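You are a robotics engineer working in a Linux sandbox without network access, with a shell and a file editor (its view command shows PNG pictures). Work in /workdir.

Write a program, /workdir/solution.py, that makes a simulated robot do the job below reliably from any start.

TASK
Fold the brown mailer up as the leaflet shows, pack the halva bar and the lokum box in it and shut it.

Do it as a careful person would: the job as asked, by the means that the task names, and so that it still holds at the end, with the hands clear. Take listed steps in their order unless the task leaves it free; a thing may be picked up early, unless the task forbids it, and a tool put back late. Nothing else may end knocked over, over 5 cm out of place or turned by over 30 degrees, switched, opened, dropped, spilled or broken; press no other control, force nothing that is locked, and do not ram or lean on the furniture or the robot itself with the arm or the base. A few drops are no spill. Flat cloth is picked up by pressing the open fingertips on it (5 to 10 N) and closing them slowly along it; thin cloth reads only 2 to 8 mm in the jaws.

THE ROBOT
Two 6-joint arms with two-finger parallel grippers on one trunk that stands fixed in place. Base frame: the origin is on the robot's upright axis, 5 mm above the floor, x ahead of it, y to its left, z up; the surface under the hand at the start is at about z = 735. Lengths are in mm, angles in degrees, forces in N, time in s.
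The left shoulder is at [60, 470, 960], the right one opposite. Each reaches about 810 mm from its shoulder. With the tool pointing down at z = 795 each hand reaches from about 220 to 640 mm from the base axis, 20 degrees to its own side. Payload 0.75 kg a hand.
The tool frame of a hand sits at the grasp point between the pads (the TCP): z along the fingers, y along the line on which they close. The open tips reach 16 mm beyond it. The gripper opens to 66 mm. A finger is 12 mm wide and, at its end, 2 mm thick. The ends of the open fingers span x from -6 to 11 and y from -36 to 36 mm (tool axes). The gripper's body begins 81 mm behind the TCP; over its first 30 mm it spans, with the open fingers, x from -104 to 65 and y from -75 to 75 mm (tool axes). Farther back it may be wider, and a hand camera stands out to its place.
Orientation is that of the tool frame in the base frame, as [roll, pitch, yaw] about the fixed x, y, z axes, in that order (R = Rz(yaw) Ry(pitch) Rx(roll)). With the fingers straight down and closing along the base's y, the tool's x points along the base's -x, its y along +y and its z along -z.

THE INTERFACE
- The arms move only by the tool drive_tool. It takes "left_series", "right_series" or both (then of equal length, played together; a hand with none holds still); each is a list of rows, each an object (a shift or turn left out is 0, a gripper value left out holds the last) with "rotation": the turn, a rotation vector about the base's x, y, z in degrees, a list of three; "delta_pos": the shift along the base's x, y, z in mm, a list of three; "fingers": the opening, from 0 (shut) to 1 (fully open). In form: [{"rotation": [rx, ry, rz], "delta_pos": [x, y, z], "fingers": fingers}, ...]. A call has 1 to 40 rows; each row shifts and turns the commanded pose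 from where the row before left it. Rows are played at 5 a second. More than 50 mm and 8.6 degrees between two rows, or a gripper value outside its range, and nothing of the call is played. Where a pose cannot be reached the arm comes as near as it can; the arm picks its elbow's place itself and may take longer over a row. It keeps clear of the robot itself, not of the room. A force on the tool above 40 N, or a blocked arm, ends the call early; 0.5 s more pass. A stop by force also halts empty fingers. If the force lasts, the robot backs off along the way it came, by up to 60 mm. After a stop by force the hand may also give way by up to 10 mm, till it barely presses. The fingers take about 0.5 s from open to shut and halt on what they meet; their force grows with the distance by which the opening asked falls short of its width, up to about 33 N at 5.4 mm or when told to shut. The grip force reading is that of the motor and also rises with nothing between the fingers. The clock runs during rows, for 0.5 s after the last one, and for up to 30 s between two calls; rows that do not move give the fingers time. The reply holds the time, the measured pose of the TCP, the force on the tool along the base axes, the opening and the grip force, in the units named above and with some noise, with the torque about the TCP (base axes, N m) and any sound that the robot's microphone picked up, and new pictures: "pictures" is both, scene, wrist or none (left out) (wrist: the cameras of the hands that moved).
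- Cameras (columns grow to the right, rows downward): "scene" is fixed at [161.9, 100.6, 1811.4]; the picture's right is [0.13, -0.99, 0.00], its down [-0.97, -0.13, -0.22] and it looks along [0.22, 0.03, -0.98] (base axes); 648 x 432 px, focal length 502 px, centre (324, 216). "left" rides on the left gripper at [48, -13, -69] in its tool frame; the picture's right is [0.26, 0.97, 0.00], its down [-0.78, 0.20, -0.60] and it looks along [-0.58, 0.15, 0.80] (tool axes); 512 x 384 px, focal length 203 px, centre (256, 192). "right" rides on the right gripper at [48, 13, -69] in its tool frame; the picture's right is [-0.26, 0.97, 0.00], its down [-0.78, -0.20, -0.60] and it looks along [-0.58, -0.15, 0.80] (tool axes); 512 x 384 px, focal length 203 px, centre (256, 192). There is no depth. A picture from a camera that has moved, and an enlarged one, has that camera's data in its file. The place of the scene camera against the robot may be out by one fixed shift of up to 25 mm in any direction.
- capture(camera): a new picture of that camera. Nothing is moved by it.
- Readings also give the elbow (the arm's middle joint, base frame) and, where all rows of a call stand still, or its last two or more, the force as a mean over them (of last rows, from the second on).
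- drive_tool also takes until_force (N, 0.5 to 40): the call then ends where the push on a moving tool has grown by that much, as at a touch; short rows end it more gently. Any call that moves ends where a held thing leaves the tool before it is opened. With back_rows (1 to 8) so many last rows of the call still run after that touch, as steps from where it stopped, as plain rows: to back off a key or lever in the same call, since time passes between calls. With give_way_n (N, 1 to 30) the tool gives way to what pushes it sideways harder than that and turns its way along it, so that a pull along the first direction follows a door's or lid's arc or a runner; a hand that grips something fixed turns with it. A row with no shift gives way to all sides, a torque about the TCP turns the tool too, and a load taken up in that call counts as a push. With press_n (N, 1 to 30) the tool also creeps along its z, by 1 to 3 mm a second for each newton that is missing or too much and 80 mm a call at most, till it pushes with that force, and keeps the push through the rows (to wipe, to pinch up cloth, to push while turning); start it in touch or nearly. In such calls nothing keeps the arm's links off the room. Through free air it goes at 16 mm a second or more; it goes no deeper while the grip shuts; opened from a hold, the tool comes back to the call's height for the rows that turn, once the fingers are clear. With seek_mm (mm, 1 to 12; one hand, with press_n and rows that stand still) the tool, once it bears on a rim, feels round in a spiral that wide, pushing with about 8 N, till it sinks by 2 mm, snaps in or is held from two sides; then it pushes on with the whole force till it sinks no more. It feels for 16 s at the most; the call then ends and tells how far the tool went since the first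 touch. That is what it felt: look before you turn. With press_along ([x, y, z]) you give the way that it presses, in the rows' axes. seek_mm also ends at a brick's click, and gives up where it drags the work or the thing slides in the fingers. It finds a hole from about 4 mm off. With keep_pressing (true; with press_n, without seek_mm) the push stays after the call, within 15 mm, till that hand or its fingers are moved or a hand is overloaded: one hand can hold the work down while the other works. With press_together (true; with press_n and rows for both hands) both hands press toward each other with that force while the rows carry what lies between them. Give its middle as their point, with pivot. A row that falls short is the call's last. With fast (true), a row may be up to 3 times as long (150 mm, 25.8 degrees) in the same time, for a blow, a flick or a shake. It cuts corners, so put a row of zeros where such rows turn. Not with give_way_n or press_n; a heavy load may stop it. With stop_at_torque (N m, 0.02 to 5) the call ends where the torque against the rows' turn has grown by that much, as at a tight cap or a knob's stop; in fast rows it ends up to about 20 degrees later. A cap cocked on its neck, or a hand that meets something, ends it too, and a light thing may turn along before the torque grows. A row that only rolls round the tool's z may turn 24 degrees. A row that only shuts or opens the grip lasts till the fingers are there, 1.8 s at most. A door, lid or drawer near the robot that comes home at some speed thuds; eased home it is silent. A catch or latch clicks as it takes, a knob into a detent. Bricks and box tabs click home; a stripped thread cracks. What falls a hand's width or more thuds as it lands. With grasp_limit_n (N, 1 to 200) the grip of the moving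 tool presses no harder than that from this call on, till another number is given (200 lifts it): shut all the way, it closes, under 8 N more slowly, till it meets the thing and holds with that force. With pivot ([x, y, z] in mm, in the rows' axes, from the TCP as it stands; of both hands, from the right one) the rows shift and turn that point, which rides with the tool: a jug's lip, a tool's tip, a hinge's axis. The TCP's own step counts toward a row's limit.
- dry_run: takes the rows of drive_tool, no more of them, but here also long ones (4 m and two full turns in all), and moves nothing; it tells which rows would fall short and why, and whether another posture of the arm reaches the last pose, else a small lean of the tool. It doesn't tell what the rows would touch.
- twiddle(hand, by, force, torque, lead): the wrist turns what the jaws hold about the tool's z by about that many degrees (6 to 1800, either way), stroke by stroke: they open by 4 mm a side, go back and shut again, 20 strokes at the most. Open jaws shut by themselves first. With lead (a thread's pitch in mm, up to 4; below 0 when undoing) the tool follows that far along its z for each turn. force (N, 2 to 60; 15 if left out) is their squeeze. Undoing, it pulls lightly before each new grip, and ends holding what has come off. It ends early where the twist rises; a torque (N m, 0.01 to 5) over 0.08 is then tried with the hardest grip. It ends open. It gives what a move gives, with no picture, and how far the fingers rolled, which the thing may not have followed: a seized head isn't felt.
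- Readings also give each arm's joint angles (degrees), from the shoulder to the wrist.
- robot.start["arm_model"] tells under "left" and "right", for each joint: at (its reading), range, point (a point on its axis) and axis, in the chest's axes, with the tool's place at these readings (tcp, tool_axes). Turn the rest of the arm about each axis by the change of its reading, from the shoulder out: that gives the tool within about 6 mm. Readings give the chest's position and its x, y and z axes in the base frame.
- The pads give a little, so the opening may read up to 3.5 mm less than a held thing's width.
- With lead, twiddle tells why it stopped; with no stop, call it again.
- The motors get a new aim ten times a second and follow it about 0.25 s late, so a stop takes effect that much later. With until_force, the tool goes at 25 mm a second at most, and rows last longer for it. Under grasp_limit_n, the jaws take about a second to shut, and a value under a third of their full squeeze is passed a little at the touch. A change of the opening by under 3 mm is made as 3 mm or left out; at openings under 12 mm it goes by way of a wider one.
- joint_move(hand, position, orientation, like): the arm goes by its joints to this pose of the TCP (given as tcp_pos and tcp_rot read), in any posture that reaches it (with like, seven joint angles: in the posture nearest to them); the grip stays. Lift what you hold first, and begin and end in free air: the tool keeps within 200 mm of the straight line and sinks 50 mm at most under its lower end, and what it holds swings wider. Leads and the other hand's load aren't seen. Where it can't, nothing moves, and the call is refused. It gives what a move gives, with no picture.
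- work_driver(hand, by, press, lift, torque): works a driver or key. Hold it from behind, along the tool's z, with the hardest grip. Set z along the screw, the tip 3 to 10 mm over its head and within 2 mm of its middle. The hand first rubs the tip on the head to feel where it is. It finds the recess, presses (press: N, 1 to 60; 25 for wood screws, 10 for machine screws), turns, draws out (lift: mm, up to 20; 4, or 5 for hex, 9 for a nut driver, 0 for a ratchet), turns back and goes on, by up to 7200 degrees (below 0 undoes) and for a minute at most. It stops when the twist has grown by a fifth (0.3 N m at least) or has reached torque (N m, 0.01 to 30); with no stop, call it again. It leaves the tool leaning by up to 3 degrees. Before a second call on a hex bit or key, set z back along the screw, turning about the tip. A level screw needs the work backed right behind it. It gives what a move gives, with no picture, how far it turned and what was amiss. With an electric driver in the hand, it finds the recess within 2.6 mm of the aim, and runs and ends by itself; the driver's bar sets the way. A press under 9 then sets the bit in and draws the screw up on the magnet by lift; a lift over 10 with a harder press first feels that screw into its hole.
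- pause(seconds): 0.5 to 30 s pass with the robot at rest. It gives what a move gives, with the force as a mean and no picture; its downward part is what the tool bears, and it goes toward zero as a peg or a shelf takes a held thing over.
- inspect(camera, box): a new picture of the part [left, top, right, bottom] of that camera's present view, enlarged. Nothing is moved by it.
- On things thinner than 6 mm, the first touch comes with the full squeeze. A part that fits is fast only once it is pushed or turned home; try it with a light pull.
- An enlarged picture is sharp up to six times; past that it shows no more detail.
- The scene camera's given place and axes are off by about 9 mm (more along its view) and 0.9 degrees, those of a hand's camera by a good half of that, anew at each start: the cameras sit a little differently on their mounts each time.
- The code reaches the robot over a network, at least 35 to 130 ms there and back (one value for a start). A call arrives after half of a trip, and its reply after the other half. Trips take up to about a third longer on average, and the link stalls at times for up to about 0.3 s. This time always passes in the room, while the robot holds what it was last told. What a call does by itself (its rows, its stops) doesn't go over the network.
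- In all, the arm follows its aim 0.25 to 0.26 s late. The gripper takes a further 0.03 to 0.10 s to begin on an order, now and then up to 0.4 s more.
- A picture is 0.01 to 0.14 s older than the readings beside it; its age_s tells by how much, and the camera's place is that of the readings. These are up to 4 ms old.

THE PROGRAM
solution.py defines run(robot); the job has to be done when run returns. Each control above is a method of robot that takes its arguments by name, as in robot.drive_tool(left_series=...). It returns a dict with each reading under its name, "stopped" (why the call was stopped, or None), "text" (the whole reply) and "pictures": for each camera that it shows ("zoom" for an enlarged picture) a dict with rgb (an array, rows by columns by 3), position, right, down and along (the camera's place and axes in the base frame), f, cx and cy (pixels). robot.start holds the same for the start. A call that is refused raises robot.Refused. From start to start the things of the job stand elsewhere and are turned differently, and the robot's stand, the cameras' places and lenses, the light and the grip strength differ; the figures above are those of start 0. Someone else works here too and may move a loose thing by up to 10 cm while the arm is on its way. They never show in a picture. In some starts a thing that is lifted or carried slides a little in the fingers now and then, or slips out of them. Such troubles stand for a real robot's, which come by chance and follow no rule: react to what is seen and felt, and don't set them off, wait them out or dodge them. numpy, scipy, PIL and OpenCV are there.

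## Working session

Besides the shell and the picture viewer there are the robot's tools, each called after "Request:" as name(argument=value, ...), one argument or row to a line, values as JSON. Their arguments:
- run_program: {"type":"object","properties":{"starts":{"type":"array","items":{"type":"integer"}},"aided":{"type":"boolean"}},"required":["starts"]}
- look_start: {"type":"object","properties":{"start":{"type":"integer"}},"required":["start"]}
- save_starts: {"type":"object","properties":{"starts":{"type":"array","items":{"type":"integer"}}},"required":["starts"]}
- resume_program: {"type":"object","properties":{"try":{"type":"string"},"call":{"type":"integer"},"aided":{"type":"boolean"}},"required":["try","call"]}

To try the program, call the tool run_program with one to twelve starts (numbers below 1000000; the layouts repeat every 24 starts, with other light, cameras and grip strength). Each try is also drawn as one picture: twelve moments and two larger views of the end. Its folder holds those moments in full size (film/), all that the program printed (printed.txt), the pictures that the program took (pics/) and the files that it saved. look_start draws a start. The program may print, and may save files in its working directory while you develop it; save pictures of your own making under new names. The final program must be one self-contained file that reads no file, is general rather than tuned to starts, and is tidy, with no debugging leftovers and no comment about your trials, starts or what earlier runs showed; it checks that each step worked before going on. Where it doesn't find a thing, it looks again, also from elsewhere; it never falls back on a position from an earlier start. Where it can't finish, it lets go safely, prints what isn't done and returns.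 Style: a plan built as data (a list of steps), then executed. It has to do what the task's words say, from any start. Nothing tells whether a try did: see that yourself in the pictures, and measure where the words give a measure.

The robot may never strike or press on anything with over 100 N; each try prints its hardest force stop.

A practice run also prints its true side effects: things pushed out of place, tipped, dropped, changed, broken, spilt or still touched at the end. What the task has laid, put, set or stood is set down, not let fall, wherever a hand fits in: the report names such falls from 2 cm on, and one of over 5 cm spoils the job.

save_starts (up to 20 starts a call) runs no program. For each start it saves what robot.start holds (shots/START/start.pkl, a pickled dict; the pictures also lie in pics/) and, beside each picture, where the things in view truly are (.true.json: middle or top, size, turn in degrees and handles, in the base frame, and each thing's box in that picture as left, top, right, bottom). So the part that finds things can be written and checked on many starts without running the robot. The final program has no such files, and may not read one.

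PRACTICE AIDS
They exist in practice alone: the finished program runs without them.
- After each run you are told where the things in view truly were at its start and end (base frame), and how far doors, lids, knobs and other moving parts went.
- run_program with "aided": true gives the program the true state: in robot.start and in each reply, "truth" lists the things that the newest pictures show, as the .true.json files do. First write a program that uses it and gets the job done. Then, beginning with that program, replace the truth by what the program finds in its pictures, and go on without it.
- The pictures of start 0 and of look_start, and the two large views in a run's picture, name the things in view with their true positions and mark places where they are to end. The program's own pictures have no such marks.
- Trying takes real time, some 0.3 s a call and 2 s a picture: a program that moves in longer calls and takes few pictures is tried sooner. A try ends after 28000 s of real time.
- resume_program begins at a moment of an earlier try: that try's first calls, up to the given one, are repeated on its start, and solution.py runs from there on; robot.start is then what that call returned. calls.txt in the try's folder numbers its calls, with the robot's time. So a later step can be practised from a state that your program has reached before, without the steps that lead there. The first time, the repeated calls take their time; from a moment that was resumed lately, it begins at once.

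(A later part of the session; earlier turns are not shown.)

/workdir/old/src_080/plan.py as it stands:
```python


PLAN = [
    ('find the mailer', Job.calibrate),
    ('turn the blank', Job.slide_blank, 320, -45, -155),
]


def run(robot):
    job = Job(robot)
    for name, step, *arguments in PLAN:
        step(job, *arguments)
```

```bash
cd /workdir && cat src/track.py
```

```text
# ---------------------------------------------------------------- following the mailer
# The mailer is drawn at a trial place with trial folds, and compared with the pictures. Scores are in square mm.

def panel_chart():
    """For each square mm of the flat blank, counted from (-240, -240), the number of the panel that covers it."""
    chart = np.full((480, 540), -1, np.int16)
    for number, (*_, outline) in enumerate(PANELS.values()):
        cv2.fillPoly(chart, [np.int32((np.array(outline)[:, ::-1] + 239.5) * 16)], number, shift=4)
    return chart


def cut_edges(spacing=6.0):
    """Points along the blank's cut edges: the panel's number, the point, and the piece of edge that it stands for."""
    found = []
    for number, (*_, outline) in enumerate(PANELS.values()):
        outline = np.c_[outline, np.zeros(len(outline))]
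        for a, b in zip(outline, np.roll(outline, -1, 0)):
            count = max(1, round(np.linalg.norm(b - a) / spacing))
            for point in a + (b - a) * (np.arange(count)[:, None] + 0.5) / count:
                beyond = point + np.cross(b - a, UP) / np.linalg.norm(b - a) / 2
                if all(cv2.pointPolygonTest(np.float32(other), beyond[:2], False) < 0 for *_, other in PANELS.values()):
                    found.append((number, point, (b - a) / count))
    return [np.array(column) for column in zip(*found)]


CHART, CUT_EDGES = panel_chart(), cut_edges()
SLABS = np.array([np.resize([(x, y, z) for x, y in outline for z in (-1.2, 1.2)], (24, 3))
                  for *_, outline in PANELS.values()])


def ramp(value, low, high):
    return np.clip((value - low) / (high - low), 0, 1)


class Evidence:
    """What one picture tells of the mailer: where it shows card or bare background, and where it shows edges."""

    def __init__(self, view, middle):
        self.view = view
        size = max(np.linalg.norm(middle - view.position), 150) / view.focal
        card = ramp(view.brown(), 0.4, 0.7) * ramp(view.colour @ np.float32((-1, 1.5)), 0, 0.08)
        bare = ramp(np.linalg.norm(view.colour, axis=-1), 0.17, 0.09) * ramp(view.light, 0.3, 0.55)
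        region = np.float32((card * ramp(view.light, 0.05, 0.12) - bare) * size ** 2)
        self.region = (region + cv2.dilate(region, None)) / 2  # drawn shapes come out half a pixel too large
        if view.name == 'scene':
            beam = view.project(np.array([(x, y, z) for x in (0, 170) for y in (-400, 400) for z in (770, 895)]))
            cv2.fillConvexPoly(self.region, cv2.convexHull(np.int32(beam)), 0)
        shade = cv2.GaussianBlur(np.log(view.light + 0.08), (0, 0), 0.6 / size)
        gx, gy = (cv2.Sobel(shade, -1, *order) / 8 / size for order in ((1, 0), (0, 1)))
        self.edges = np.array([
            cv2.GaussianBlur(np.tanh(np.abs(gy * c - gx * s) / 0.04) - np.tanh(np.abs(gx * c + gy * s) / 0.04) / 2,
                             (0, 0), 1.5 / size) for c, s in np.float32([polar(1, 30 * k) for k in range(6)])])
        self.edges = (self.edges - 0.15) * (cv2.dilate(np.abs(self.region), np.ones((5, 5))) > size ** 2 / 2)

    def silhouette(self, slabs):
        mask = np.zeros(self.region.shape, np.uint8)
        for corners in np.int32(np.clip(self.view.project(slabs), -20000, 20000) * 16):
            cv2.fillConvexPoly(mask, cv2.convexHull(corners), 1, shift=4)
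        return mask

    def edge_score(self, R, t, points, pieces):
        eye = np.einsum('kij,ki->kj', R, self.view.position - t)[:, None]
        flat = (points - t[:, None]) @ R
        crossing = eye[..., :2] + (flat - eye)[..., :2] * (eye / (eye - flat + 1e-9))[..., 2:]
        cell = np.clip(crossing + 240, 0, np.subtract(CHART.shape, 1)).astype(int)
        hidden = ((CHART[cell[..., 0], cell[..., 1]] == np.arange(len(R))[:, None])
                  & (flat[..., 2] * np.sign(eye[..., 2]) < -0.5)).any(0)
        pixels = self.view.project(points)
        way = self.view.project(points + pieces / 10) - pixels
        use = self.view.shows(pixels) & ~hidden
        slant = np.round(azimuth(way[use].T) / 30).astype(int) % 6
        return map_coordinates(self.edges, [slant, *pixels[use].T[::-1]], order=1) @ np.linalg.norm(pieces[use], axis=1)

    def score(self, R, t, slabs, points, pieces):
        mask = self.silhouette(slabs)
        return cv2.mean(self.region, mask)[0] * cv2.countNonZero(mask) + EDGE_WEIGHT * self.edge_score(R, t, points, pieces)

    def mismatch(self, slabs):
        """The area in which the picture contradicts the drawing, and the area in which it bears it out."""
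        mask = self.silhouette(slabs)
        around = cv2.dilate(mask, None, iterations=25) > cv2.dilate(mask, None, iterations=2)
        inside = self.region[cv2.erode(mask, None, iterations=2) > 0]
        return self.region[around].clip(0).sum() - inside.clip(None, 0).sum(), inside.clip(0).sum()

EDGE_WEIGHT = 8
PRIOR = 6


def drawing(mailer):
    (R, t), (number, points, pieces) = mailer.frames(), CUT_EDGES
    return (R, t, SLABS @ R.transpose(0, 2, 1) + t[:, None],
            np.einsum('nij,nj->ni', R[number], points) + t[number], np.einsum('nij,nj->ni', R[number], pieces))


def possible(place, angles):
    """The nearest state that the mailer can be in: a side wall stays upright only if it is locked over its ears."""
    mailer = Mailer(place, zip(PANELS, np.clip(angles, -30, 150).tolist()))
    for side in SIDE:
        if mailer[side + ' outer'] > 66:
            for name, angle in (('outer', 90), ('top', 85), ('inner', 95), ('front ear', 90), ('back ear', 90)):
                mailer.angles[f'{side} {name}'] = angle
    return mailer


def track(mailer, views, expected):
    """The mailer as these pictures show it, and the share of it that does not fit them.

    `expected` gives the likely angles of the hinges just worked on.
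    """
    evidence = [Evidence(view, mailer.to_base((0, 20, 40))) for view in views]
    before, after = (np.r_[mailer.place, [angles.get(name, mailer[name]) for name in PANELS]]
                     for angles in ({}, expected))
    unit = dict(zip(['x', 'y', 'z', 'yaw', *PANELS], np.eye(len(before))))
    firmness = sum(unit[name] * (2 if name in expected else PRIOR) for name in PANELS)

    @functools.lru_cache(None)
    def scored(x):
        drawn = drawing(possible(x[:4], x[4:]))
        return sum(one.score(*drawn) for one in evidence) - firmness @ np.abs(x - after)

    def best(candidates):
        return max(candidates, key=lambda x: scored(tuple(x.round(4))))

    def climb(x, moves, steps):
        for step in steps:
            for _ in range(10):
                start = x
                for move in moves:
                    x = best([x, x - step * move, x + step * move])
                if x is start:
                    break
        return x

    across = heading(mailer.place[3])[:2] @ [unit['x'], unit['y']]
    along = heading(mailer.place[3] + 90)[:2] @ [unit['x'], unit['y']]
    placing = [across, along, unit['yaw'] / 3, unit['yaw'] / 3 + across / 2]
    folding = [unit[name] / (3 if name in ('back', 'lid') else 1) for name in PANELS if name in expected
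               or (mailer[name] > 3 and name.endswith(('front', 'back', 'lid', 'flap', 'outer')))]
    if after @ unit['back'] > 20:
        folding += [unit['flap'], unit['back'] - 1.5 * unit['lid'], unit['lid'] / 2 - 1.5 * unit['flap'],
                    along + unit['back'] / 3]
    x = best([climb(climb(x, placing, (32, 16, 8)), placing + folding, (16, 8, 4)) for x in (after, before)])
    for name in expected:
        x = best([x, *(x + unit[name] * (angle - x @ unit[name]) for angle in range(0, 121, 4))])
    x = climb(x, placing + folding, (6, 3, 1.5, 0.7))
    mailer = possible(x[:4], x[4:])
    against, backed = np.sum([one.mismatch(drawing(mailer)[2]) for one in evidence], axis=0)
    return mailer, against / (against + backed + 1)
```

```bash
cd /workdir && cat src/plan.py && cat exp/hooks.py && cat tools/build.py
```

```text
# ---------------------------------------------------------------- the plan

class Step(NamedTuple):
    """`folds` gives, for the hinges that the step works on, the least, the usual and the greatest angle after it."""
    name: str
    action: Callable
    arguments: tuple = ()
    folds: dict = {}
    tries: int = 3


def ears(side):
    return {'front': (65, 81, 100), 'back': (50, 65, 100),
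            side + ' front ear': (72, 88, 110), side + ' back ear': (72, 85, 110)}


def side_wall(side):
    return {side + ' outer': (82, 90, 98), side + ' top': (60, 82, 105), side + ' inner': (75, 98, 120)}


PLAN = [
    Step('find the mailer', Job.calibrate),
    Step('make room beside the halva bar', Job.set_aside, ('halva bar',), tries=5),
    Step('make room beside the lokum box', Job.set_aside, ('lokum box',), tries=5),
    Step('turn the blank sideways', Job.slide_blank),
    Step('lift the edge of the front wall', Job.pinch_up, ('front', 1, 61), {'front': (22, 27, 100)}, 7),
    Step('lift the edge of the flap', Job.pinch_up, ('flap', -1, 55), {'flap': (22, 27, 60)}, 7),
    Step('fold up the front wall', Job.fold_front_wall, (), {'front': (75, 86, 100)}),
    Step('raise the back wall', Job.raise_back_wall, (), {'back': (40, 51, 100), 'flap': (-25, -3, 45)}),
    Step('fold up the back wall', Job.fold_back_wall, (), {'back': (62, 70, 100)}),
    Step('fold in the left ears', Job.fold_ears, ('left',), ears('left')),
    Step('fold in the right ears', Job.fold_ears, ('right',), ears('right')),
    Step('fold up the right outer wall', Job.raise_side_wall, ('right',), {'right outer': (30, 42, 70)}),
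    Step('fold up the left outer wall', Job.raise_side_wall, ('left',), {'left outer': (30, 42, 70)}),
    Step('lock the left inner wall', Job.close_side_wall, ('left',), side_wall('left')),
    Step('lock the right inner wall', Job.close_side_wall, ('right',), side_wall('right')),
    Step('pack the halva bar', Job.pack, ('halva bar', 0), tries=6),
    Step('pack the lokum box', Job.pack, ('lokum box', 18), tries=6),
    Step('fold in the right wing', Job.fold_wing, ('right',), {'right wing': (82, 91, 115)}),
    Step('fold in the left wing', Job.fold_wing, ('left',), {'left wing': (82, 91, 115)}),
    Step('fold the flap', Job.fold_flap, ('right',), {'lid': (15, 32, 55), 'flap': (45, 56, 90)}),
    Step('shut the lid', Job.shut_lid, ('left',), {'lid': (86, 91, 100), 'flap': (80, 88, 105)}),
]


def carry_out(job, step):
    """Try a step until the pictures show that it has worked."""
    expected = {name: usual for name, (_, usual, _) in step.folds.items()}
    for _ in range(step.tries):
        try:
            step.action(job, *step.arguments)
            job.look(expected)
            if all(least <= job.mailer[name] <= most for name, (least, _, most) in step.folds.items()):
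                return True
        except Trouble as trouble:
            print(f'{step.name}: {trouble}')
            job.let_go()
            job.look(expected)
    return False


def run(robot):
    job = Job(robot)
    for number, step in enumerate(PLAN):
        if not carry_out(job, step):
            print('Not done:', '; '.join(step.name for step in PLAN[number:]))
            return
    print('The mailer is folded, packed and shut.')

import pickle,builtins,traceback,time,base64,zlib
_LOG=open('out.txt','w'); _MV=open('moves.txt','w')
def print(*a):
    builtins.print(*a,file=_LOG,flush=True); builtins.print(*a,file=_MV,flush=True)
def mprint(*a): builtins.print(*a,file=_MV,flush=True)
np.set_printoptions(suppress=True,precision=1,linewidth=200)
A=lambda *v: np.array(v,float)
def short(n): return ''.join(w[0].upper() if w in SIDE else w[0] if (w in('front','back') and 'ear' in n) else w[:2].capitalize() if ' ' in n else w for w in n.split())
def true_name(n):
    n=n.replace('brown mailer ','')
    for a,b in ((' wall top',' top'),(' wall',''),('lid wing','wing'),('tuck flap','flap')): n=n.replace(a,b)
    return n
class Proxy:
    def __init__(s,robot,n=0):
        s._r=robot; s.n=n; s.start=robot.start; s.Refused=robot.Refused; s.angles={}; s.place=None; s.tilt=0; s.things={}; s.seen={}; s.told={}; s.pic=0; s.note(robot.start)
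    def note(s,r):
        for t in r.get('truth',[]) if r.get('pictures') else []:
            k=true_name(t['name']); s.things[k]=t; s.seen[k]=s.n
            if 'now' in t: s.angles[k]=t['now']
            if t['name']=='brown mailer': s.place=np.r_[t['centre'],wrap(t['yaw'],-90)]; s.tilt=t['tilt']
    def __getattr__(s,name):
        f=getattr(s._r,name)
        def call(**kw):
            s.n+=1; r=f(**kw); s.note(r); s.pic+=name in('capture','inspect')
            if name=='drive_tool':
                ex=[l[:150] for l in r['text'].split('\n') if not l.startswith(('time_s','left_','right_','chest','stops so far','left joints','right joints'))]
                if ex: print('   !',s.n,*ex)
            return r
        return call
    def tell(s,tag='',age=3):
        if s.place is None: return
        new={k:f'{s.angles[k]:.0f}'+'?'*(s.seen.get(k,-9)<=s.n-age) for k in PANELS if k in s.angles}
        print(s.n,' T',tag,s.place.astype(int),'?'*(s.seen['brown mailer']<=s.n-age)+(f'tilt{s.tilt}' if s.tilt else ''),' '.join(f'{short(k)}={v}' for k,v in new.items() if abs(s.angles[k]-s.told.get(k,0))>1.6))
        s.told.update({k:v for k,v in s.angles.items() if abs(v-s.told.get(k,0))>1.6})
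        for k in SWEETS:
            if k in s.things:
                t=s.things[k]; p=A(*t['centre'],t['yaw'],t['tilt'])
                if np.abs(p-s.told.get(k,0)).max()>2.5: print('      ',k,p.astype(int)); s.told[k]=p
_push,_clamp,_take=Arms.push,Arms.clamp,Eyes.take
def push(s,paths,*a,**kw):
    try: _push(s,paths,*a,**kw)
    finally: mprint(s.robot.n,*[f"{h[0]} {JOB.mailer.from_base(s.tip(h))} e{(s.tip(h)-s.aim[h][:3])@_R()} F{s.force(h)@_R()} w{s.reading[h+'_width']}" for h in paths])
    if WATCH and STEP in WATCH: snap('.')
def clamp(s,h,*a):
    w=_clamp(s,h,*a); mprint(s.robot.n,'clamp',h,a,w,s.reading[h+'_finger_force']); return w
def take(s,*a):
    v=_take(s,*a); v.pic=s.robot.pic; REC['pics'][v.pic]=dict(name=v.name,position=v.position,axes=v.axes,step=STEP,n=s.robot.n,joints=v.name in SIDE and {k:x for k,x in s.arms.reading.items() if k.startswith(('left_','right_'))}); return v
def _R(): return rz(np.radians(JOB.mailer.place[3]))
Arms.push,Arms.clamp,Eyes.take=push,clamp,take
REC=dict(pics={},looks=[]); STEP=0; WATCH=()
def snap(tag='',cam='scene',at=(0,0,30),radius=220):
    v=JOB.eyes.take(cam,JOB.mailer.to_base(at),radius) if cam=='scene' else JOB.eyes.take(cam)
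    ROBOT.tell(tag,1)
_track=track
def track(mailer,views,expected,*a):
    r=ROBOT; r.tell(age=5)
    if r.place is not None and not hasattr(JOB,'off'): JOB.off=mailer.place-r.place; print('off',JOB.off)
    REC['looks'].append(dict(step=STEP,n=r.n,pics=[v.pic for v in views],before=(mailer.place.copy(),dict(mailer.angles)),expected=expected,things=dict(r.things),seen=dict(r.seen),off=getattr(JOB,'off',None),hands={h:JOB.arms.where(h) for h in SIDE}))
    if TRUTH: return Mailer(np.r_[r.place[:2]+JOB.off[:2],mailer.place[2],r.place[3]+JOB.off[3]],{**mailer.angles,**expected,**{k:v for k,v in r.angles.items() if r.seen.get(k,0)>r.n-5}})
    t=time.process_time(); m=_track(mailer,views,expected,*a); REC['looks'][-1]['found']=(m.place.copy(),dict(m.angles))
    if r.place is None: print(r.n,' S',m.place.round().astype(int),' '.join(f'{short(k)}={m[k]:.0f}' for k in PANELS if abs(m[k]-mailer[k])>3))
    else:
        e=m.place-r.place-JOB.off; bad=' '.join(f'{short(k)}={m[k]:.0f}({r.angles[k]:.0f})' for k in r.angles if abs(m[k]-r.angles[k])>6)
        if bad or np.abs(e).max()>2: print('      SEEN',e,bad)
    mprint('track time',round(time.process_time()-t,1)); return m
def state(job):
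    return dict(arms={k:v for k,v in vars(job.arms).items() if k not in('robot','reading')},error=job.eyes.error,white=job.eyes.white,mailer=(job.mailer.place,job.mailer.angles),grip=job.grip and vars(job.grip),
        extra={k:v for k,v in vars(job).items() if k not in('robot','arms','eyes','mailer','grip','carried')},n=ROBOT.n,angles=ROBOT.angles)
def run(robot):
    global JOB,ROBOT,STEP
    st=pickle.loads(zlib.decompress(base64.b64decode(STATE))) if STATE else None
    ROBOT=robot=Proxy(robot,st['n'] if st else 0); JOB=job=Job(robot); states={}
    if st:
        vars(job.arms).update(st['arms']); job.eyes.error=st['error']; job.eyes.white=st['white']; job.mailer=Mailer(*st['mailer']); vars(job).update(st['extra'])
        job.grip=st['grip'] and WallGrip(**st['grip']); robot.angles={**st['angles'],**robot.angles}
    for STEP,step in list(enumerate(PLAN))[FIRST:LAST]:
        print(f'== {STEP} {step.name} (call {robot.n}, {job.arms.reading.get("time_s")} s)')
        try: ok=carry_out(job,step._replace(tries=min(step.tries,TRIES) if step.tries==3 else step.tries))
        except Exception as e: ok=False; print(traceback.format_exc()[-900:])
        REC['white']=job.eyes.white; pickle.dump(REC,open('rec.pkl','wb'))
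        if not ok: print('FAILED',STEP,step.name); builtins.print('FAILED',STEP,step.name); break
        states[STEP+1]=pickle.dumps(state(job)); pickle.dump(states,open('states.pkl','wb'))
    print('end',robot.n,job.arms.reading.get('time_s'))
"""build.py [first[:last]] [run folder to resume from] [NAME=value ...] [extra.py] ; 'final' builds the plain program.  TRUTH=1 (look by truth) TRIES=3 WATCH=(steps,)"""
import sys,pickle,base64,zlib,glob,os
a=sys.argv[1:]
src=''.join(open(f'/workdir/src/{m}.py').read() for m in('kin','model','arms','see','track','job','plan'))
if a[:1]!=['final']:
    rng=(a[0] if a else '0').split(':'); first=int(rng[0]); last=int(rng[1]) if len(rng)>1 else None
    st=''
    src+=open('/workdir/exp/hooks.py').read()+'TRUTH=0; TRIES=3\n'
    for x in a[1:]:
        if x.endswith('.py'): src+=open(x).read()
        elif '=' in x: src+=x+'\n'
        else:
            d=glob.glob(f'/workdir/runs/{x}' if '_' in x else f'/workdir/runs/{x}*')[0]; S=pickle.load(open(d+'/states.pkl','rb')); b=S[max(k for k in S if k<=first)]; st=base64.b64encode(zlib.compress(b)).decode(); print('resume',os.path.basename(d),'call',pickle.loads(b)['n'])
    src+=f'\nFIRST,LAST,STATE={first},{last},{st!r}\n'
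compile(src,'solution.py','exec'); open('/workdir/solution.py','w').write(src)
```

```bash
cd /workdir && sed -n 1,330p src/job.py
```

```text
# ---------------------------------------------------------------- the job

ROUGH_TABLE = 737.0
TABLE, FLOOR = -CARD / 2, CARD / 2  # heights in the mailer's frame
SETTING_TIME = 9.0  # a fold that is held this long springs back least

# Where the mailer is worked on: x, y and azimuth, written for a lid that points toward the right hand.
LIFTING, FOLDING, RAISING, FACING = (350, -60, -162), (345, 165, -172), (345, -30, -172), (352, 0, -90)


def sliding_paths(stages):
    """Fingertip paths on two small panels that take the blank through as many of these stages as can be."""
    spots = [(s * x, y, FLOOR) for s in (-1, 1) for x, y in ((120, -88), (135, 0), (195, 0), (120, 88), (112, 190))]
    tracks = [np.array([stage.to_base(spot) for stage in stages]) for spot in spots]

    def poses(side, track):
        ways = np.gradient(track, axis=0)
        ways /= np.linalg.norm(ways, axis=1, keepdims=True) + 0.2
        return [BASE.pose(point, polar(15, -100 * SIDE[side]), force=3.6 * way - 8 * UP)
                for point, way in zip(track, ways)]

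    room = {side: [np.minimum([570 - stretch(side, pose) for pose in poses(side, track)], track[:, 0] - 255)
                   for track in tracks] for side in SIDE}
    choices = []
    for i, left in enumerate(tracks):
        for j, right in enumerate(tracks):
            margin = np.minimum.accumulate(np.min([room['left'][i], room['right'][j], (left - right)[:, 1] - 170], 0))
            count = int((margin > 0).sum())
            choices.append((count, margin[count - 1], i, j))
    count, _, i, j = max(choices)
    if count < 2:
        raise Trouble('the blank is out of reach')
    return {'left': poses('left', tracks[i][:count]), 'right': poses('right', tracks[j][:count])}


class WallGrip:
    """A hand's hold on the faces of the front wall, and the place to which it has brought the mailer."""

    def __init__(self, side, place, along, tilt, radius):
        self.side, self.place, self.along, self.tilt, self.radius = side, place, along, tilt, radius

    def pose(self, angle, place=None, out=0.0, gap=CARD, force=(0, 0), lift=0.0):
        """A `lift` tips the mailer about the foot of its back wall."""
        half = Mailer(self.place if place is None else place).half(self.side)
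        return Section(half, 'front', -1, self.along, self.tilt).pose(
            polar(self.radius + out, angle) + (-lift ** 2 / 236, lift), 90 - angle, gap, 0, force)


class SweetGrip:
    """How the nearer hand takes a sweet across its width: upright if it can, else leaning toward its shoulder.

    The hand's camera is turned inward, which keeps the long bracket opposite it away from the mailer.
    """

    def __init__(self, place, table):
        self.side = 'left' if place[1] > 0 else 'right'
        middle, s = np.array([*place[:2], table]), SIDE[self.side]
        ahead = azimuth(middle - shoulder(self.side))
        self.frame = Frame(middle, rz(np.radians(ahead + s * max(wrap(s * (place[2] - ahead), 94, 180), 16))))
        toward = azimuth(self.frame.of(shoulder(self.side)))
        for amount in range(41):
            self.lean = np.clip(polar(amount, toward), (-25, -10), (25, 10))
            if stretch(self.side, self.pose(0)) < 568:
                break

    def pose(self, height, gap=OPEN, shift=0.0):
        point = (shift, 0, 7 + 0.2 * abs(self.lean[1])) + height * leaning(self.lean)[:, 2]
        return self.frame.pose(point, self.lean, 0, gap)


class Job:
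    def __init__(self, robot):
        self.arms = Arms(robot)
        self.eyes = Eyes(robot, self.arms)
        self.mailer = Mailer((340, 0, ROUGH_TABLE, -90))
        self.lid_hand = None
        self.grip = None
        self.sweets, self.carried = {}, None

    @property
    def table(self):
        return self.mailer.place[2] + TABLE

    def station(self, x, y, yaw, side=None):
        s = SIDE[side or self.lid_hand]
        return np.array([x, s * y, self.mailer.place[2], s * (yaw + 90) - 90])

    def is_at(self, place, distance, angle):
        off = self.mailer.place - place
        return np.linalg.norm(off[:2]) < distance and abs(off[3]) < angle

    # ------------------------------------------------------------ looking

    def middle(self):
        corners = self.mailer.corners()
        return (corners.min(0) + corners.max(0)) / 2

    def stand_back(self, *sides):
        """Bring free hands to where their cameras see the mailer from both sides."""
        y = np.clip(self.middle()[1], -130, 130)
        posts = {side: OWN[side].pose((335, SIDE[side] * y - 255, self.table + 185), (0, -35), -105, OPEN)
                 for side in sides or SIDE if side not in self.arms.clamped}
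        self.arms.move({side: [post] * 2 for side, post in posts.items()
                        if np.abs(self.arms.aim[side] - within_roll(side, post)).max() > 20}, 45)

    def overview(self, middle, radius):
        """The scene camera's picture of a part of the table; a free hand that is in its way steps aside for it."""
        arms, sight = self.arms, self.eyes.scene.position - middle
        posts = {side: arms.aim[side] for side in SIDE if side not in arms.clamped
                 and np.linalg.norm(np.cross(wrist(arms.aim[side]) - middle, sight)) < 170 * np.linalg.norm(sight)}
        arms.move({side: OWN[side].pose((380, -570, self.table + 150), (0, -15), -105, OPEN) for side in posts}, 45)
        view = self.eyes.take('scene', middle, radius)
        arms.move({side: [post] * 2 for side, post in posts.items()}, 45)
        return view

    def calibrate(self):
        """Look at the flat blank from several sides to learn where the hands and the cameras truly are."""
        arms, eyes = self.arms, self.eyes
        rest = {side: OWN[side].pose((330, -300, 900), (0, -10), 240, OPEN) for side in SIDE}
        arms.move(rest, 45)
        arms.measure_lag()
        views = [self.overview(np.array([360, 0, ROUGH_TABLE]), 300)]
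        for side in SIDE:
            for point, lean, toward, camera in (((330, -150, 880), 0, 0, 250), ((290, -60, 840), 40, -80, 180),
                                                ((300, -20, 860), 0, 0, 160), ((360, -60, 860), 25, 170, 215),
                                                ((420, -120, 870), 0, 0, 330), ((380, -130, 840), 25, -45, 290)):
                arms.move({side: [OWN[side].pose(point, polar(lean, toward), camera, OPEN)] * 3}, 45)
                views.append(eyes.take(side))
            arms.move({side: rest[side]}, 45)
        self.mailer = eyes.calibrate(views, ROUGH_TABLE)
        self.lid_hand = 'right' if self.mailer.place[3] < -90 else 'left'

    def look(self, expected=()):
        """Find the mailer's place and folds anew; `expected` names hinges that should have moved, and to where."""
        self.stand_back()
        middle = self.middle()
        radius = 60 + (np.abs(self.mailer.corners() - middle)[:, :2] / (1, 1.4)).max()
        views = [self.overview(middle, radius), *map(self.eyes.take, SIDE)]
        self.mailer = track(self.mailer, views, dict(expected))

    # ------------------------------------------------------------ the sweets

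    def survey(self, side):
        """Pictures of one hand's half of the table."""
        for x, y, camera in ((280, -400, 195), (450, -330, 195), (380, -470, 130), (380, -230, 260)):
            self.arms.move({side: [OWN[side].pose((x, y, self.table + 250), (0, 0), camera, OPEN)] * 2}, 45)
            yield self.eyes.take(side)

    def sightings(self, name):
        """Where a sweet may be: where it last was, then where it shows from above or to the hands' cameras."""
        yield self.sweets.get(name)
        self.stand_back()
        yield find_sweet(self.eyes.take('scene'), name, self.table)[0]
        for side in sorted(SIDE, key=lambda side: SIDE[side] * self.sweets.get(name, (0, 0))[1]):
            self.stand_back(OTHER[side])
            for view in self.survey(side):
                yield find_sweet(view, name, self.table)[0]

    def hover(self, name):
        """Bring a hand over a sweet, following it until the hand's camera finds it right below."""
        for place in self.sightings(name):
            for _ in range(3):
                if place is None:
                    break
                grip, before = SweetGrip(place, self.table), place
                self.stand_back(OTHER[grip.side])
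                self.arms.move({grip.side: [grip.pose(z, OPEN, 15) for z in (150, 95, 95)]})
                place, whole = find_sweet(self.eyes.take(grip.side), name, self.table)
                if whole and np.linalg.norm((place - before)[:2]) < 25:
                    self.sweets[name] = place
                    return SweetGrip(place, self.table)
        raise Trouble(f'the {name} is nowhere to be seen')

    def pick_up(self, name):
        arms, grip = self.arms, self.hover(name)
        side = grip.side
        arms.settle({side: [grip.pose(55), grip.pose(23)]})
        if not shows_sweet(self.eyes.take(side), name, self.sweets[name], self.table):
            raise Trouble(f'the {name} has been moved')
        arms.push({side: grip.pose(0)})
        arms.aim[side][6] = arms.clamp(side, 4)
        if abs(arms.aim[side][6] - SWEETS[name][0][1]) > 6:
            raise Trouble(f'the jaws have not got the {name}')
        self.carried = grip
        return grip, arms.aim[side][6]

    def folding_ground(self):
        """Outlines of the parts of the table that the blank and the hand at its flap will sweep."""
        lifting, folding, raising = (self.station(*place) for place in (LIFTING, FOLDING, RAISING))
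        shapes = [Mailer(place, {'front': front}).corners()
                  for start, end, front in ((self.mailer.place, lifting, 0), (raising, folding, 75))
                  for place in np.linspace(start, end, 7)]
        half = Mailer(raising).half(self.lid_hand)
        shapes.append(np.array([half.pose((x, y, 0))[:3] for x in (10, 60) for y in (280, 400)]))
        return [cv2.convexHull(shape[:, :2].astype(np.float32)) for shape in shapes]

    def set_aside(self, name):
        """Move a sweet that lies in the way of the folding to a bare part of the table."""
        arms, ground = self.arms, self.folding_ground()

        def is_clear(place, margin):
            return abs(SweetGrip(place, self.table).lean[0]) < 8 and all(
                cv2.pointPolygonTest(shape, point[:2].tolist(), True) < -margin
                for point in sweet_points(name, place, self.table) for shape in ground)

        side = self.hover(name).side
        if not is_clear(self.sweets[name], 22):
            start, is_bare = self.sweets[name], bare_table(list(self.survey(side)), name)
            spots = [np.array([x, -SIDE[side] * y, yaw])
                     for x in range(290, 540, 15) for y in range(250, 580, 15) for yaw in (0, 45, 90, 135)]
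            spots.sort(key=lambda spot: np.linalg.norm((spot - start)[:2]))
            spot = next((spot for margin in (45, 25, 5) for spot in spots if is_clear(spot, 32)
                         and is_bare(sweet_points(name, spot, self.table, margin))), None)
            if spot is None:
                raise Trouble(f'there is no room to set the {name} aside')
            (grip, width), goal = self.pick_up(name), SweetGrip(spot, self.table)
            goal.lean = grip.lean * (1, 0)
            arms.push({side: [grip.pose(20, width), goal.pose(20, width)]})
            self.sweets[name] = spot
            arms.push({side: goal.pose(-0.5, width)}, 8)
            arms.release(side, OPEN)
            arms.push({side: goal.pose(60)})
            self.hover(name)
            if not is_clear(self.sweets[name], 15):
                raise Trouble(f'the {name} still lies in the way')
        self.stand_back()

    def is_packed(self, name, side, level):
        """Look into the box for a sweet that lies on this level."""
        half = self.mailer.half(side)
        self.arms.move({side: [half.pose((-15, -30, 120), (0, -3), 180, OPEN)] * 2})
        place, whole = find_sweet(self.eyes.take(side), name, self.mailer.place[2] + level)
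        self.arms.move({side: half.pose((190, -35, 150), (15, -3), 180, OPEN)})
        return whole and (np.abs(self.mailer.from_base(sweet_points(name, place, 0))[:, :2]) < (84, 52)).all()

    def pack(self, name, level):
        """Lay a sweet in the middle of the box, at this height over its floor."""
        self.face_robot()
        arms, (grip, width) = self.arms, self.pick_up(name)
        side, half = grip.side, self.mailer.half(grip.side)

        def over(x, y, z, gap=width):
            return half.pose((x, y, z), (-grip.lean[0], -3), 180, gap)

        arms.push({side: [grip.pose(15, width), over(*half.of(grip.pose(15)[:3])), over(190, -25, 22),
                          over(175, -25, 88), over(0, -20, 88)]})
        arms.settle({side: [over(0, -16, 88), over(0, -7, 76)]})
        arms.push({side: over(0, -7, FLOOR + level + 7.5)}, 15)
        arms.release(side, width + 7)
        arms.push({side: [over(0, -8, 70, width + 7), over(0, -30, 110, width + 7)]})
        if not self.is_packed(name, side, FLOOR + level):
            raise Trouble(f'the {name} is not seen in the box')

    # ------------------------------------------------------------ the front and back walls

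    def slide_blank(self):
        """Slide and turn the flat blank under one fingertip of each hand, till each hand has one end of it."""
        goal = self.station(*LIFTING)
        for _ in range(8):
            if self.is_at(goal, 12, 5):
                return
            paths = sliding_paths([Mailer(place) for place in np.linspace(self.mailer.place, goal, 11)])
            self.arms.settle({side: [shifted(path[0], 50 * UP), shifted(path[0], 5 * UP)]
                              for side, path in paths.items()}, 4)
            self.arms.push({side: [shifted(path[0]), shifted(path[0], force=-8 * UP), *path,
                                   shifted(path[-1], force=-8 * UP), shifted(path[-1]), shifted(path[-1], 40 * UP)]
                            for side, path in paths.items()}, 12)
            self.look()
        raise Trouble('the blank does not slide into place')

    def pinch_up(self, name, camera, length):
        """Bend a flat panel up: pinch it between its edge and its crease, and lean the hand over the crease."""
        arms, side, angle = self.arms, self.lid_hand, max(self.mailer[name], 0)
        section = Section(self.mailer.half(side), name, camera, 35)
        edge = polar(length, angle)[0]
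        gap = min(OPEN, edge + 7)
        arms.settle({side: [section.pose((edge + 4, z), 2.6, gap, 1) for z in (90, TABLE + 5)]})
        arms.push({side: [section.pose((edge + 4, TABLE), 2.6, gap, 1),
                          section.pose((edge + 3, TABLE), 2.6, gap, 1, (0, -22))]})
        gap = arms.clamp(side, 26, edge - 6.5)
        pivot = section.of(arms.where(side, -arms.aim[side][7])[:3])

        def leant(lean, gap=gap, press=22, up=0):
            return section.pose(pivot + (0, up + polar(2, -lean)[1]), lean, gap, -1, (0, -press))

        arms.aim[side] = leant(2.6)
        with contextlib.suppress(Trouble):
            arms.push({side: [*map(leant, (1, -1, -6, -20)), leant(angle - 55, press=15)]})
            arms.push({side: leant(angle - 35, press=10)})
        arms.release(side, OPEN)
        arms.push({side: [leant(angle - 30, OPEN, 0), leant(angle - 20, OPEN, 0, 12), leant(0, OPEN, 0, 90)]})

    def take_front_wall(self, side, along=-35, tilt=10, radius=38):
        if self.grip is None:
            grip, angle = WallGrip(side, self.mailer.place, along, tilt, radius), max(self.mailer['front'], 36)
            self.arms.settle({side: [shifted(grip.pose(angle, out=52, gap=44), 60 * UP),
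                                     grip.pose(angle, out=42, gap=44), grip.pose(angle, gap=30)]})
            self.arms.grip_card(side)
            self.grip = grip
        return self.grip

    def leave_front_wall(self, angle):
        grip, self.grip = self.grip, None
        self.arms.release(grip.side, 32)
        self.arms.move({grip.side: grip.pose(angle, out=125, gap=32)})

    def fold_front_wall(self):
        """Fold the front wall far over, so that it springs back upright, and keep hold of it."""
        arms, grip = self.arms, self.take_front_wall(OTHER[self.lid_hand])
        start, folding, raising = grip.place, self.station(*FOLDING), self.station(*RAISING)
        arms.push({grip.side: [
            grip.pose(max(angle, self.mailer['front']), start + share * (folding - start), force=(0, -press))
            for share, angle, press in ((0, 45, 2), (0.25, 60, 3), (0.5, 75, 3), (0.75, 90, 4), (1, 105, 4),
                                        (1, 120, 4), (1, 140, 5), (1, 149, 6))]})
        arms.wait(SETTING_TIME)
        arms.push({grip.side: [grip.pose(angle, folding + share * (raising - folding), force=(0, -press))
                               for share, angle, press in ((0, 120, 3), (0.2, 100, 2), (0.5, 88, 1), (1, 86, 0))]})
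        self.mailer.place = grip.place = raising

    def carry(self, side, goal):
        """Slide the mailer to a place by its front wall, and keep hold of that."""
        grip = self.take_front_wall(side)
        if np.abs(goal - grip.place).max() > 1:
            self.arms.push({grip.side: [grip.pose(88, place) for place in np.linspace(grip.place, goal, 6)]})
            self.mailer.place = grip.place = goal
        return grip

    def raise_back_wall(self):
```

```bash
cd /workdir && sed -n 330,620p src/job.py
```

```text
    def raise_back_wall(self):
        """Lift the lid by its flap and push it toward the held front wall, which raises the back wall."""
        arms, side = self.arms, self.lid_hand
        grip, half = self.carry(OTHER[side], self.station(*RAISING)), self.mailer.half(side)
        flap, back = Section(half, 'flap', -1, 35), Section(half, 'back', -1, 35)
        arms.settle({side: [flap.pose((70, 110), 52, 44), flap.pose(polar(75, 36), 52, 44),
                            flap.pose(polar(24, 38), 52, 24)]})
        arms.grip_card(side)

        def swing(*stages):
            paths = {side: [], grip.side: []}
            for angle, push in stages:
                slope = angle + np.interp(angle, (0, 15, 30, 60), (36, 12, -6, -20))
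                point = polar(177, angle) + polar(24, slope) - (2.5 * push * polar(1, angle)[1] ** 2, 0)
                paths[side].append(back.pose(point, 90 - slope, CARD, 0, (-push, 0)))
                paths[grip.side].append(grip.pose(86, force=(-push, 0)))
            arms.push(paths)

        swing((8, 0), (18, 1), (30, 2), (45, 3), (60, 4), (78, 4.3), (98, 4.2))
        arms.wait(SETTING_TIME)
        swing((78, 2.6), (62, 1.3), (54, 0))
        arms.release(side, 40)
        arms.move({side: back.pose(polar(265, 50), 52, 40)})

    def fold_back_wall(self):
        """Push the back wall far over with the fingertips, while the other hand pulls the front wall aside."""
        arms, side = self.arms, self.lid_hand
        grip = self.carry(OTHER[side], self.station(*RAISING))
        back = Section(self.mailer.half(side), 'back', -1, 35)

        def swing(*stages):
            paths = {side: [], grip.side: []}
            for angle, effort in stages:
                force = effort * polar(min(crease(190, angle), 6.8 * (angle - 44)) / 60, angle + 105)
                point = polar(np.interp(angle, (90, 140), (76, 62)), angle) + polar(4, angle - 90)
                paths[side].append(back.pose(point, np.interp(angle, (70, 100, 160), (70, 50, 15)), force=force))
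                paths[grip.side].append(grip.pose(np.interp(angle, (85, 120), (90, 52)), force=(force[0], 0)))
            arms.push(paths, 12)

        arms.move({side: [back.pose(point, lean) for point, lean in (
            ((245, 170), 50), ((200, 130), 53), ((170, 25), 53), ((80, 20), 55), ((56, 56), 70))]})
        swing(*((angle, 1) for angle in (60, 72, 85, 100, 112, 120, 128)))
        arms.wait(SETTING_TIME)
        swing(*((angle, (angle - 80) / 55) for angle in (120, 110, 100, 80)))
        arms.push({side: back.pose((100, 100), 60)}, 12)
        arms.move({side: back.pose((190, 130), 55)})

    def face_robot(self):
        """Turn the mailer so that each hand has one side of it, unless it lies so."""
        goal = self.station(*FACING)
        for _ in range(4):
            if self.is_at(goal, 50, 6) and abs(self.mailer.place[0] - goal[0]) < 22:
                return
            self.carry('left' if self.mailer.place[3] < -90 else 'right', goal)
            self.leave_front_wall(88)
            self.look()
        raise Trouble('the mailer does not stay in its place')

    # ------------------------------------------------------------ the ears and the side walls

    def fold_ears(self, side):
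        """Sweep one side's ears far in with the fingertips, while the other hand pins the floor down."""
        self.face_robot()
        arms, mailer, holder, half = self.arms, self.mailer, OTHER[side], self.mailer.half(side)

        def at_ear(wall, angle, effort=1.0, off=0.0):
            height = (59 + np.interp(angle, (0, 140), (24, 13))) * PANELS[wall][2][1]
            point, R = on_panel(f'right {wall} ear', (133, height, -7 - off),
                                {wall: np.interp(angle, (0, 50), (mailer[wall], 90)), f'right {wall} ear': angle})
            lean = polar(40, -0.13 * angle) if wall == 'back' else polar(35, 10)
            return half.pose(point, lean, -20, force=1.6 * effort * min(1, angle / 30) * R[:, 2])

        pin = half.pose((-38, -5, CARD), (-20, 0), 0, OPEN)
        arms.settle({holder: [half.beside(pin, (-90, -20, 135)), shifted(pin, 110 * UP), shifted(pin, 4 * UP)]})
        arms.push({holder: [pin, shifted(pin, force=-21 * UP)]})
        for wall in ('back', 'front'):
            start, end = at_ear(wall, 0, 0, 28), at_ear(wall, 68, 0)
            arms.settle({side: [half.beside(start, (45, 0, 90)), half.beside(start, (35, 0, 0)), start]}, 4)
            arms.push({side: [at_ear(wall, angle) for angle in np.linspace(0, 151, 7)]}, 15)
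            arms.wait(SETTING_TIME)
            arms.push({side: [at_ear(wall, 126, 0.5), at_ear(wall, 101, 0), end, shifted(end, 80 * UP)]})
        arms.push({holder: [pin, shifted(pin, 10 * UP), shifted(pin, 110 * UP), half.beside(pin, (-90, -20, 135))]})

    def raise_side_wall(self, side):
        """Tip the mailer up by its front wall, reach under a side panel, and sweep that upright."""
        self.face_robot()
        arms, holder = self.arms, OTHER[side]
        grip = self.take_front_wall(holder, 35, 20, 28)
        self.mailer.place = grip.place = self.station(355, 35, -90, side)

        def under(point, lean, along=-28, push=0):
            return Section(self.mailer.half(side), 'right outer', -1, along).pose(point, lean, force=(-push, 0))

        arms.push({holder: grip.pose(88, lift=52)}, 15)
        arms.settle({side: [under((160, 130), 42), under((146, 9), 42)]})
        arms.push({side: [under((114, 9), 42), under((105, 30), 45)]}, 15)
        arms.push({holder: [grip.pose(89), grip.pose(90, force=(0, -12))]})
        arms.push({side: [under((80, 60), 48, -8), under((45, 89), 48, -3, 1), under((-11, 103), 48, -3, 2)]}, 15)
        arms.push({side: [under((55, 100), 48, -3), under((105, 100), 48, -3), under((130, 160), 40, -3)],
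                   holder: grip.pose(90)})
        self.leave_front_wall(90)

    def at_side_wall(self, side, point, lean=0.0, gap=0.0, force=(0, 0)):
        """The inner fingertip of a hand whose jaws straddle its side wall."""
        return Section(self.mailer.half(side), 'right outer', 1, -3, -15).pose(point, lean, gap, -1, force)

    def straddle(self, side):
        self.arms.settle({side: [self.at_side_wall(side, (-22, z), 0, 38) for z in (130, 75, 14)]})

    def hold_side(self, side):
        """Hold the mailer by its closed side wall, or else by the back ear, which also pulls the back wall upright.

        Gives the hand's pose as a function of how much farther it is to pull.
        """
        arms, half, back = self.arms, self.mailer.half(side), self.mailer['back']
        ear = self.mailer[side + ' back ear']
        if self.mailer[side + ' outer'] > 75:
            self.straddle(side)
            arms.grip_card(side, 3)
            arms.aim[side] = self.at_side_wall(side, (-8, 14), 0, 9)
            arms.push({side: shifted(arms.aim[side], force=-10 * UP)})
            return lambda farther: arms.aim[side]

        def at_ear(angle, gap=CARD, press=0.0):
            y, z = (59, 0) + polar(21, angle) + polar(34, angle + 90)
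            return half.pose((95 + polar(34, ear)[0], y, z), polar(angle - 65, -ear), 180 - ear, gap, force=-press * UP)

        start = at_ear(back, 30)
        arms.settle({side: [half.beside(start, (0, -40, 130)), half.beside(start, (0, -15, 50)), start]})
        arms.grip_card(side)
        arms.push({side: [at_ear((back + 82) / 2, press=5), at_ear(82, press=11)]}, 12)
        return lambda farther: at_ear(82 + np.clip(farther, -4, 9), press=7)

    def close_side_wall(self, side):
        """Roll a side wall over the ears, squeeze it shut and drag its tabs down into their slots.

        Its top fits only with the back wall just short of upright: else it lands on the ear or on that wall's corner.
        """
        self.face_robot()
        arms, holder = self.arms, OTHER[side]
        pulled = self.hold_side(holder)
        self.look({'back': max(self.mailer['back'], 83)})
        at, back = functools.partial(self.at_side_wall, side), self.mailer['back']
        if self.mailer[side + ' top'] + self.mailer[side + ' inner'] < 40:
            arms.settle({side: [at((135, 150), 15), at((125, 50), 15)]})
            arms.push({side: [at((88, 66), 15), at((50, 90), 15, 15, (-1, 0))]}, 10)
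            arms.push({side: [at((4, 100), 20, 35, (-1, 0)), at((-30, 93), 22, 58, (-2, -1))]}, 10)
        else:
            arms.settle({side: [at((45, 140), 38, 62), at((14, 72), 38, 62)]})
            arms.push({side: at((-30, 78), 28, 58, (-1, -1))}, 10)
        for paths in ({holder: pulled(87.5 - back)},
                      {side: at((-46, 69), 18, 54, (-1, -2))},
                      {side: [at((-48, 45), 8, 52, (0, -2)), at((-42, 25), 3, 45, (0, -2))]},
                      {side: [at((-33, 16), 0, 36, (0, -2)), at((-26, 12), 0, 28, (0, -1))]}):
            arms.push(paths, 10)
        if arms.clamp(side, 33) < 12:
            arms.push({holder: pulled(84 - back)})
        self.seat_tabs(side)
        arms.push({holder: shifted(arms.aim[holder])})
        arms.release(holder, 30)
        arms.push({holder: self.mailer.half(holder).beside(arms.aim[holder], (0, -30, 115))})

    def seat_tabs(self, side):
        """With the wall squeezed shut, rock the jaws inward: that shears the inner wall down till its tabs click."""
        arms, at, clicks = self.arms, functools.partial(self.at_side_wall, side), self.arms.clicks
        for count, height in enumerate((17, 30, 17, 30)):
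            if count:
                arms.clamp(side, 33)
            arms.push({side: at((-9, height), 0, 11, (0, 1))}, 6)
            if arms.reading[side + '_width'] < 12:
                arms.push({side: [at((-9, height - 2), 0, 11, (0, -15)),
                                  at((-9, height - 3), -10, 22 - height / 6, (0, -20))]}, 2)
                arms.push({side: shifted(arms.aim[side], force=-12 * UP)})
            arms.release(side, 21)
            arms.push({side: at((-13, 50 - height), 0, 21)})
            if count and arms.clicks >= clicks + 2:
                break
        arms.push({side: [at((-24, 33), 0, 44), self.mailer.half(side).beside(at((-24, 33), 0, 44), (0, -30, 112))]})

    # ------------------------------------------------------------ the lid

    def fold_wing(self, side):
        """Sweep a wing far in with the fingertips, while the other hand holds the upright lid from above."""
        self.face_robot()
        arms, angles, holder = self.arms, self.mailer.angles, OTHER[side]
        half, other = self.mailer.half(side), self.mailer.half(holder)
        spot, lid = on_panel('lid', (15, 222, 0), angles)

        def at_lid(out, gap, press=0.0):
            return other.pose(spot + out * (lid[:, 1] + (0.36, 0, 0)), (20, 90 - azimuth(lid[1:, 1])), 180,
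                              gap, force=-press * lid[:, 1])

        def at_wing(angle, effort=1.0, off=0.0):
            point, R = on_panel('right wing', (127, 197, -np.interp(angle, (0, 90), (9, 6)) - off),
                                {**angles, 'right wing': angle})
            return half.pose(point, (28, np.interp(angle, (0, 90, 150), (0, -3, -14))), -90,
                             force=3 * effort * min(1, angle / 60) * R[:, 2])

        clear = other.beside(at_lid(100, 40), (110, -90, 0))
        arms.settle({holder: [clear, at_lid(90, 40), at_lid(0, 30)]})
        arms.grip_card(holder)
        arms.push({holder: at_lid(0, CARD, 12)})
        start, end = at_wing(0, 0, 16), at_wing(70, 0)
        arms.settle({side: [half.beside(at_wing(0, 0, -80), (110, 0, 90)), half.beside(start, (70, 0, 40)), start]}, 4)
        arms.push({side: [at_wing(angle) for angle in np.linspace(0, 150, 7)]}, 15)
        arms.wait(SETTING_TIME)
        arms.push({side: [at_wing(125, 0.5), at_wing(100, 0), end, half.beside(end, (70, 0, 60))]})
        arms.push({holder: at_lid(0, CARD)})
        arms.release(holder, 30)
        arms.push({holder: [at_lid(90, 30), clear]})

    def fold_flap(self, side):
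        """Take the flap from the side with a level hand, and roll it and the lid forward."""
        self.face_robot()
        arms, mailer, half = self.arms, self.mailer, self.mailer.half(side)
        now = mailer['lid'], mailer['flap']

        def at_flap(lid, flap, press=0.0, gap=CARD, x=66.0, lean=90.0):
            point, _ = on_panel('flap', (x, 267.5, 0), {**mailer.angles, 'lid': lid, 'flap': flap})
            slope = mailer['back'] - 90 + lid
            return half.pose(point, (lean, 0), 180 + slope + flap, gap,
                             force=press * np.array([0, polar(0.3, slope)[1], -1]))

        arms.settle({side: [at_flap(*now, 0, 40, 190, 50), at_flap(*now, 0, 40, 140), at_flap(*now, 0, 36, 96)]})
        arms.push({side: at_flap(*now, 0, 30)})
        arms.grip_card(side)
        arms.push({side: [at_flap(*np.maximum(now, angles), press) for *angles, press in (
            (*now, 4), (2, 20, 6), (4, 45, 6), (12, 60, 5), (25, 70, 4), (40, 85, 3), (56, 100, 3))]}, 12)
        arms.wait(SETTING_TIME)
        arms.push({side: [at_flap(48, 82, 1), at_flap(40, 62)]}, 12)
        arms.release(side, 20)
        arms.push({side: [at_flap(40, 62, 0, 20, 150), shifted(at_flap(40, 62, 0, 20, 200, 45), 40 * UP)]})

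    def shut_lid(self, side):
        """With open jaws across the lid's front edge, bend the flap in behind the front wall and press the lid down.

        The other hand's fingertips keep the box from sliding away.
        """
        self.face_robot()
        arms, mailer, stop, half = self.arms, self.mailer, OTHER[side], self.mailer.half(side)
        sag = 90 - mailer['back']

        def across(slope, flap, slack=6.0, tuck=0.0, press=0.0):
            angles = {**mailer.angles, 'lid': slope + sag, 'flap': flap}
            (on_flap, _), (R, t) = on_panel('flap', (0, 272.5, -2), angles), panel_frames(angles)['lid']
            _, y, z = (on_flap - t) @ R
            on_lid = R @ (0, y - np.sqrt(64 ** 2 - (z + 2 + slack) ** 2), -2 - slack) + t
            inward = (0, 59, 61) - on_flap
            return half.pose((on_lid + on_flap) / 2, (28, -1.04 * azimuth((on_lid - on_flap)[1:])), 0, 64,
                             force=tuck * inward / np.linalg.norm(inward) + press * R[:, 2])

        def on_lid(slope, lean, press=0.0):
            point, R = on_panel('lid', (0, 178.5, -2), {**mailer.angles, 'lid': slope + sag})
            return half.pose(point + (0, *polar(33, 180 - lean)), (28, lean), 0, OPEN, force=press * R[:, 2])

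        def behind(y, z, x=0.0, push=0.0):
            return mailer.half(stop).pose((x, y, z), (55, 18), -90, force=(0, -push, 0))

        slope, flap = mailer['lid'] - sag, mailer['flap']
        arms.settle({side: [shifted(across(slope, flap), z * UP) for z in (70, 10)],
                     stop: [behind(100, 130, 100), behind(85, 50), behind(70, 48)]})
        for stages in (((slope, flap, 6, 0), (min(slope + 12, 48), flap, 6, 0.5, 0.4), (48, 70, 6, 1.8, 0.5),
                        (52, 90, 5, 2.8, 0.6), (54, 109, 1, 3.4, 0.8)), ((60, 110, 0, 2.5, 2), (68, 110, 0, 2.2, 2.5))):
            arms.push({side: [across(*stage) for stage in stages],
                       stop: [behind(68, 48, push=max(0, stage[3] - 1) if stage[2] else 0) for stage in stages]}, 8)
        arms.push({side: [on_lid(72, -8, 3), on_lid(76, 2, 3.5)], stop: behind(74, 48)}, 12)
        arms.push({side: [on_lid(83, 8, 4), on_lid(90, 10, 5), on_lid(91, 10, 10)]}, 10)
        arms.wait(SETTING_TIME)
        arms.push({side: [on_lid(88, 10), shifted(on_lid(88, 10), 80 * UP)], stop: [behind(85, 50), behind(100, 130)]})

    # ------------------------------------------------------------ when something goes wrong

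    def let_go(self):
        """Take the load off both hands, set down what they carry, and draw them back along their fingers."""
        arms, self.grip = self.arms, None
        for side in SIDE:
            with contextlib.suppress(Trouble):
                pose = arms.where(side, arms.aim[side][7])
                arms.push({side: pose})
                if side in arms.clamped and 38 < pose[6] < 55 and self.carried and pose[2] > self.table + 15:
                    arms.move({side: [shifted(pose, (self.table + 95 - pose[2]) * UP),
                                      *(self.carried.pose(z, pose[6]) for z in (88, 0))]}, 20)
            with contextlib.suppress(Trouble):
                if side in arms.clamped:
                    arms.release(side, min(pose[6] + 20, OPEN))
        for side in SIDE:
            with contextlib.suppress(Trouble):
                pose = arms.where(side)
                if np.linalg.norm(self.mailer.corners() - pose[:3], axis=1).min() < 110 or pose[2] < self.table + 80:
                    arms.move({side: shifted(pose, -100 * tool_frame(pose)[1][:, 2])}, 20)
```

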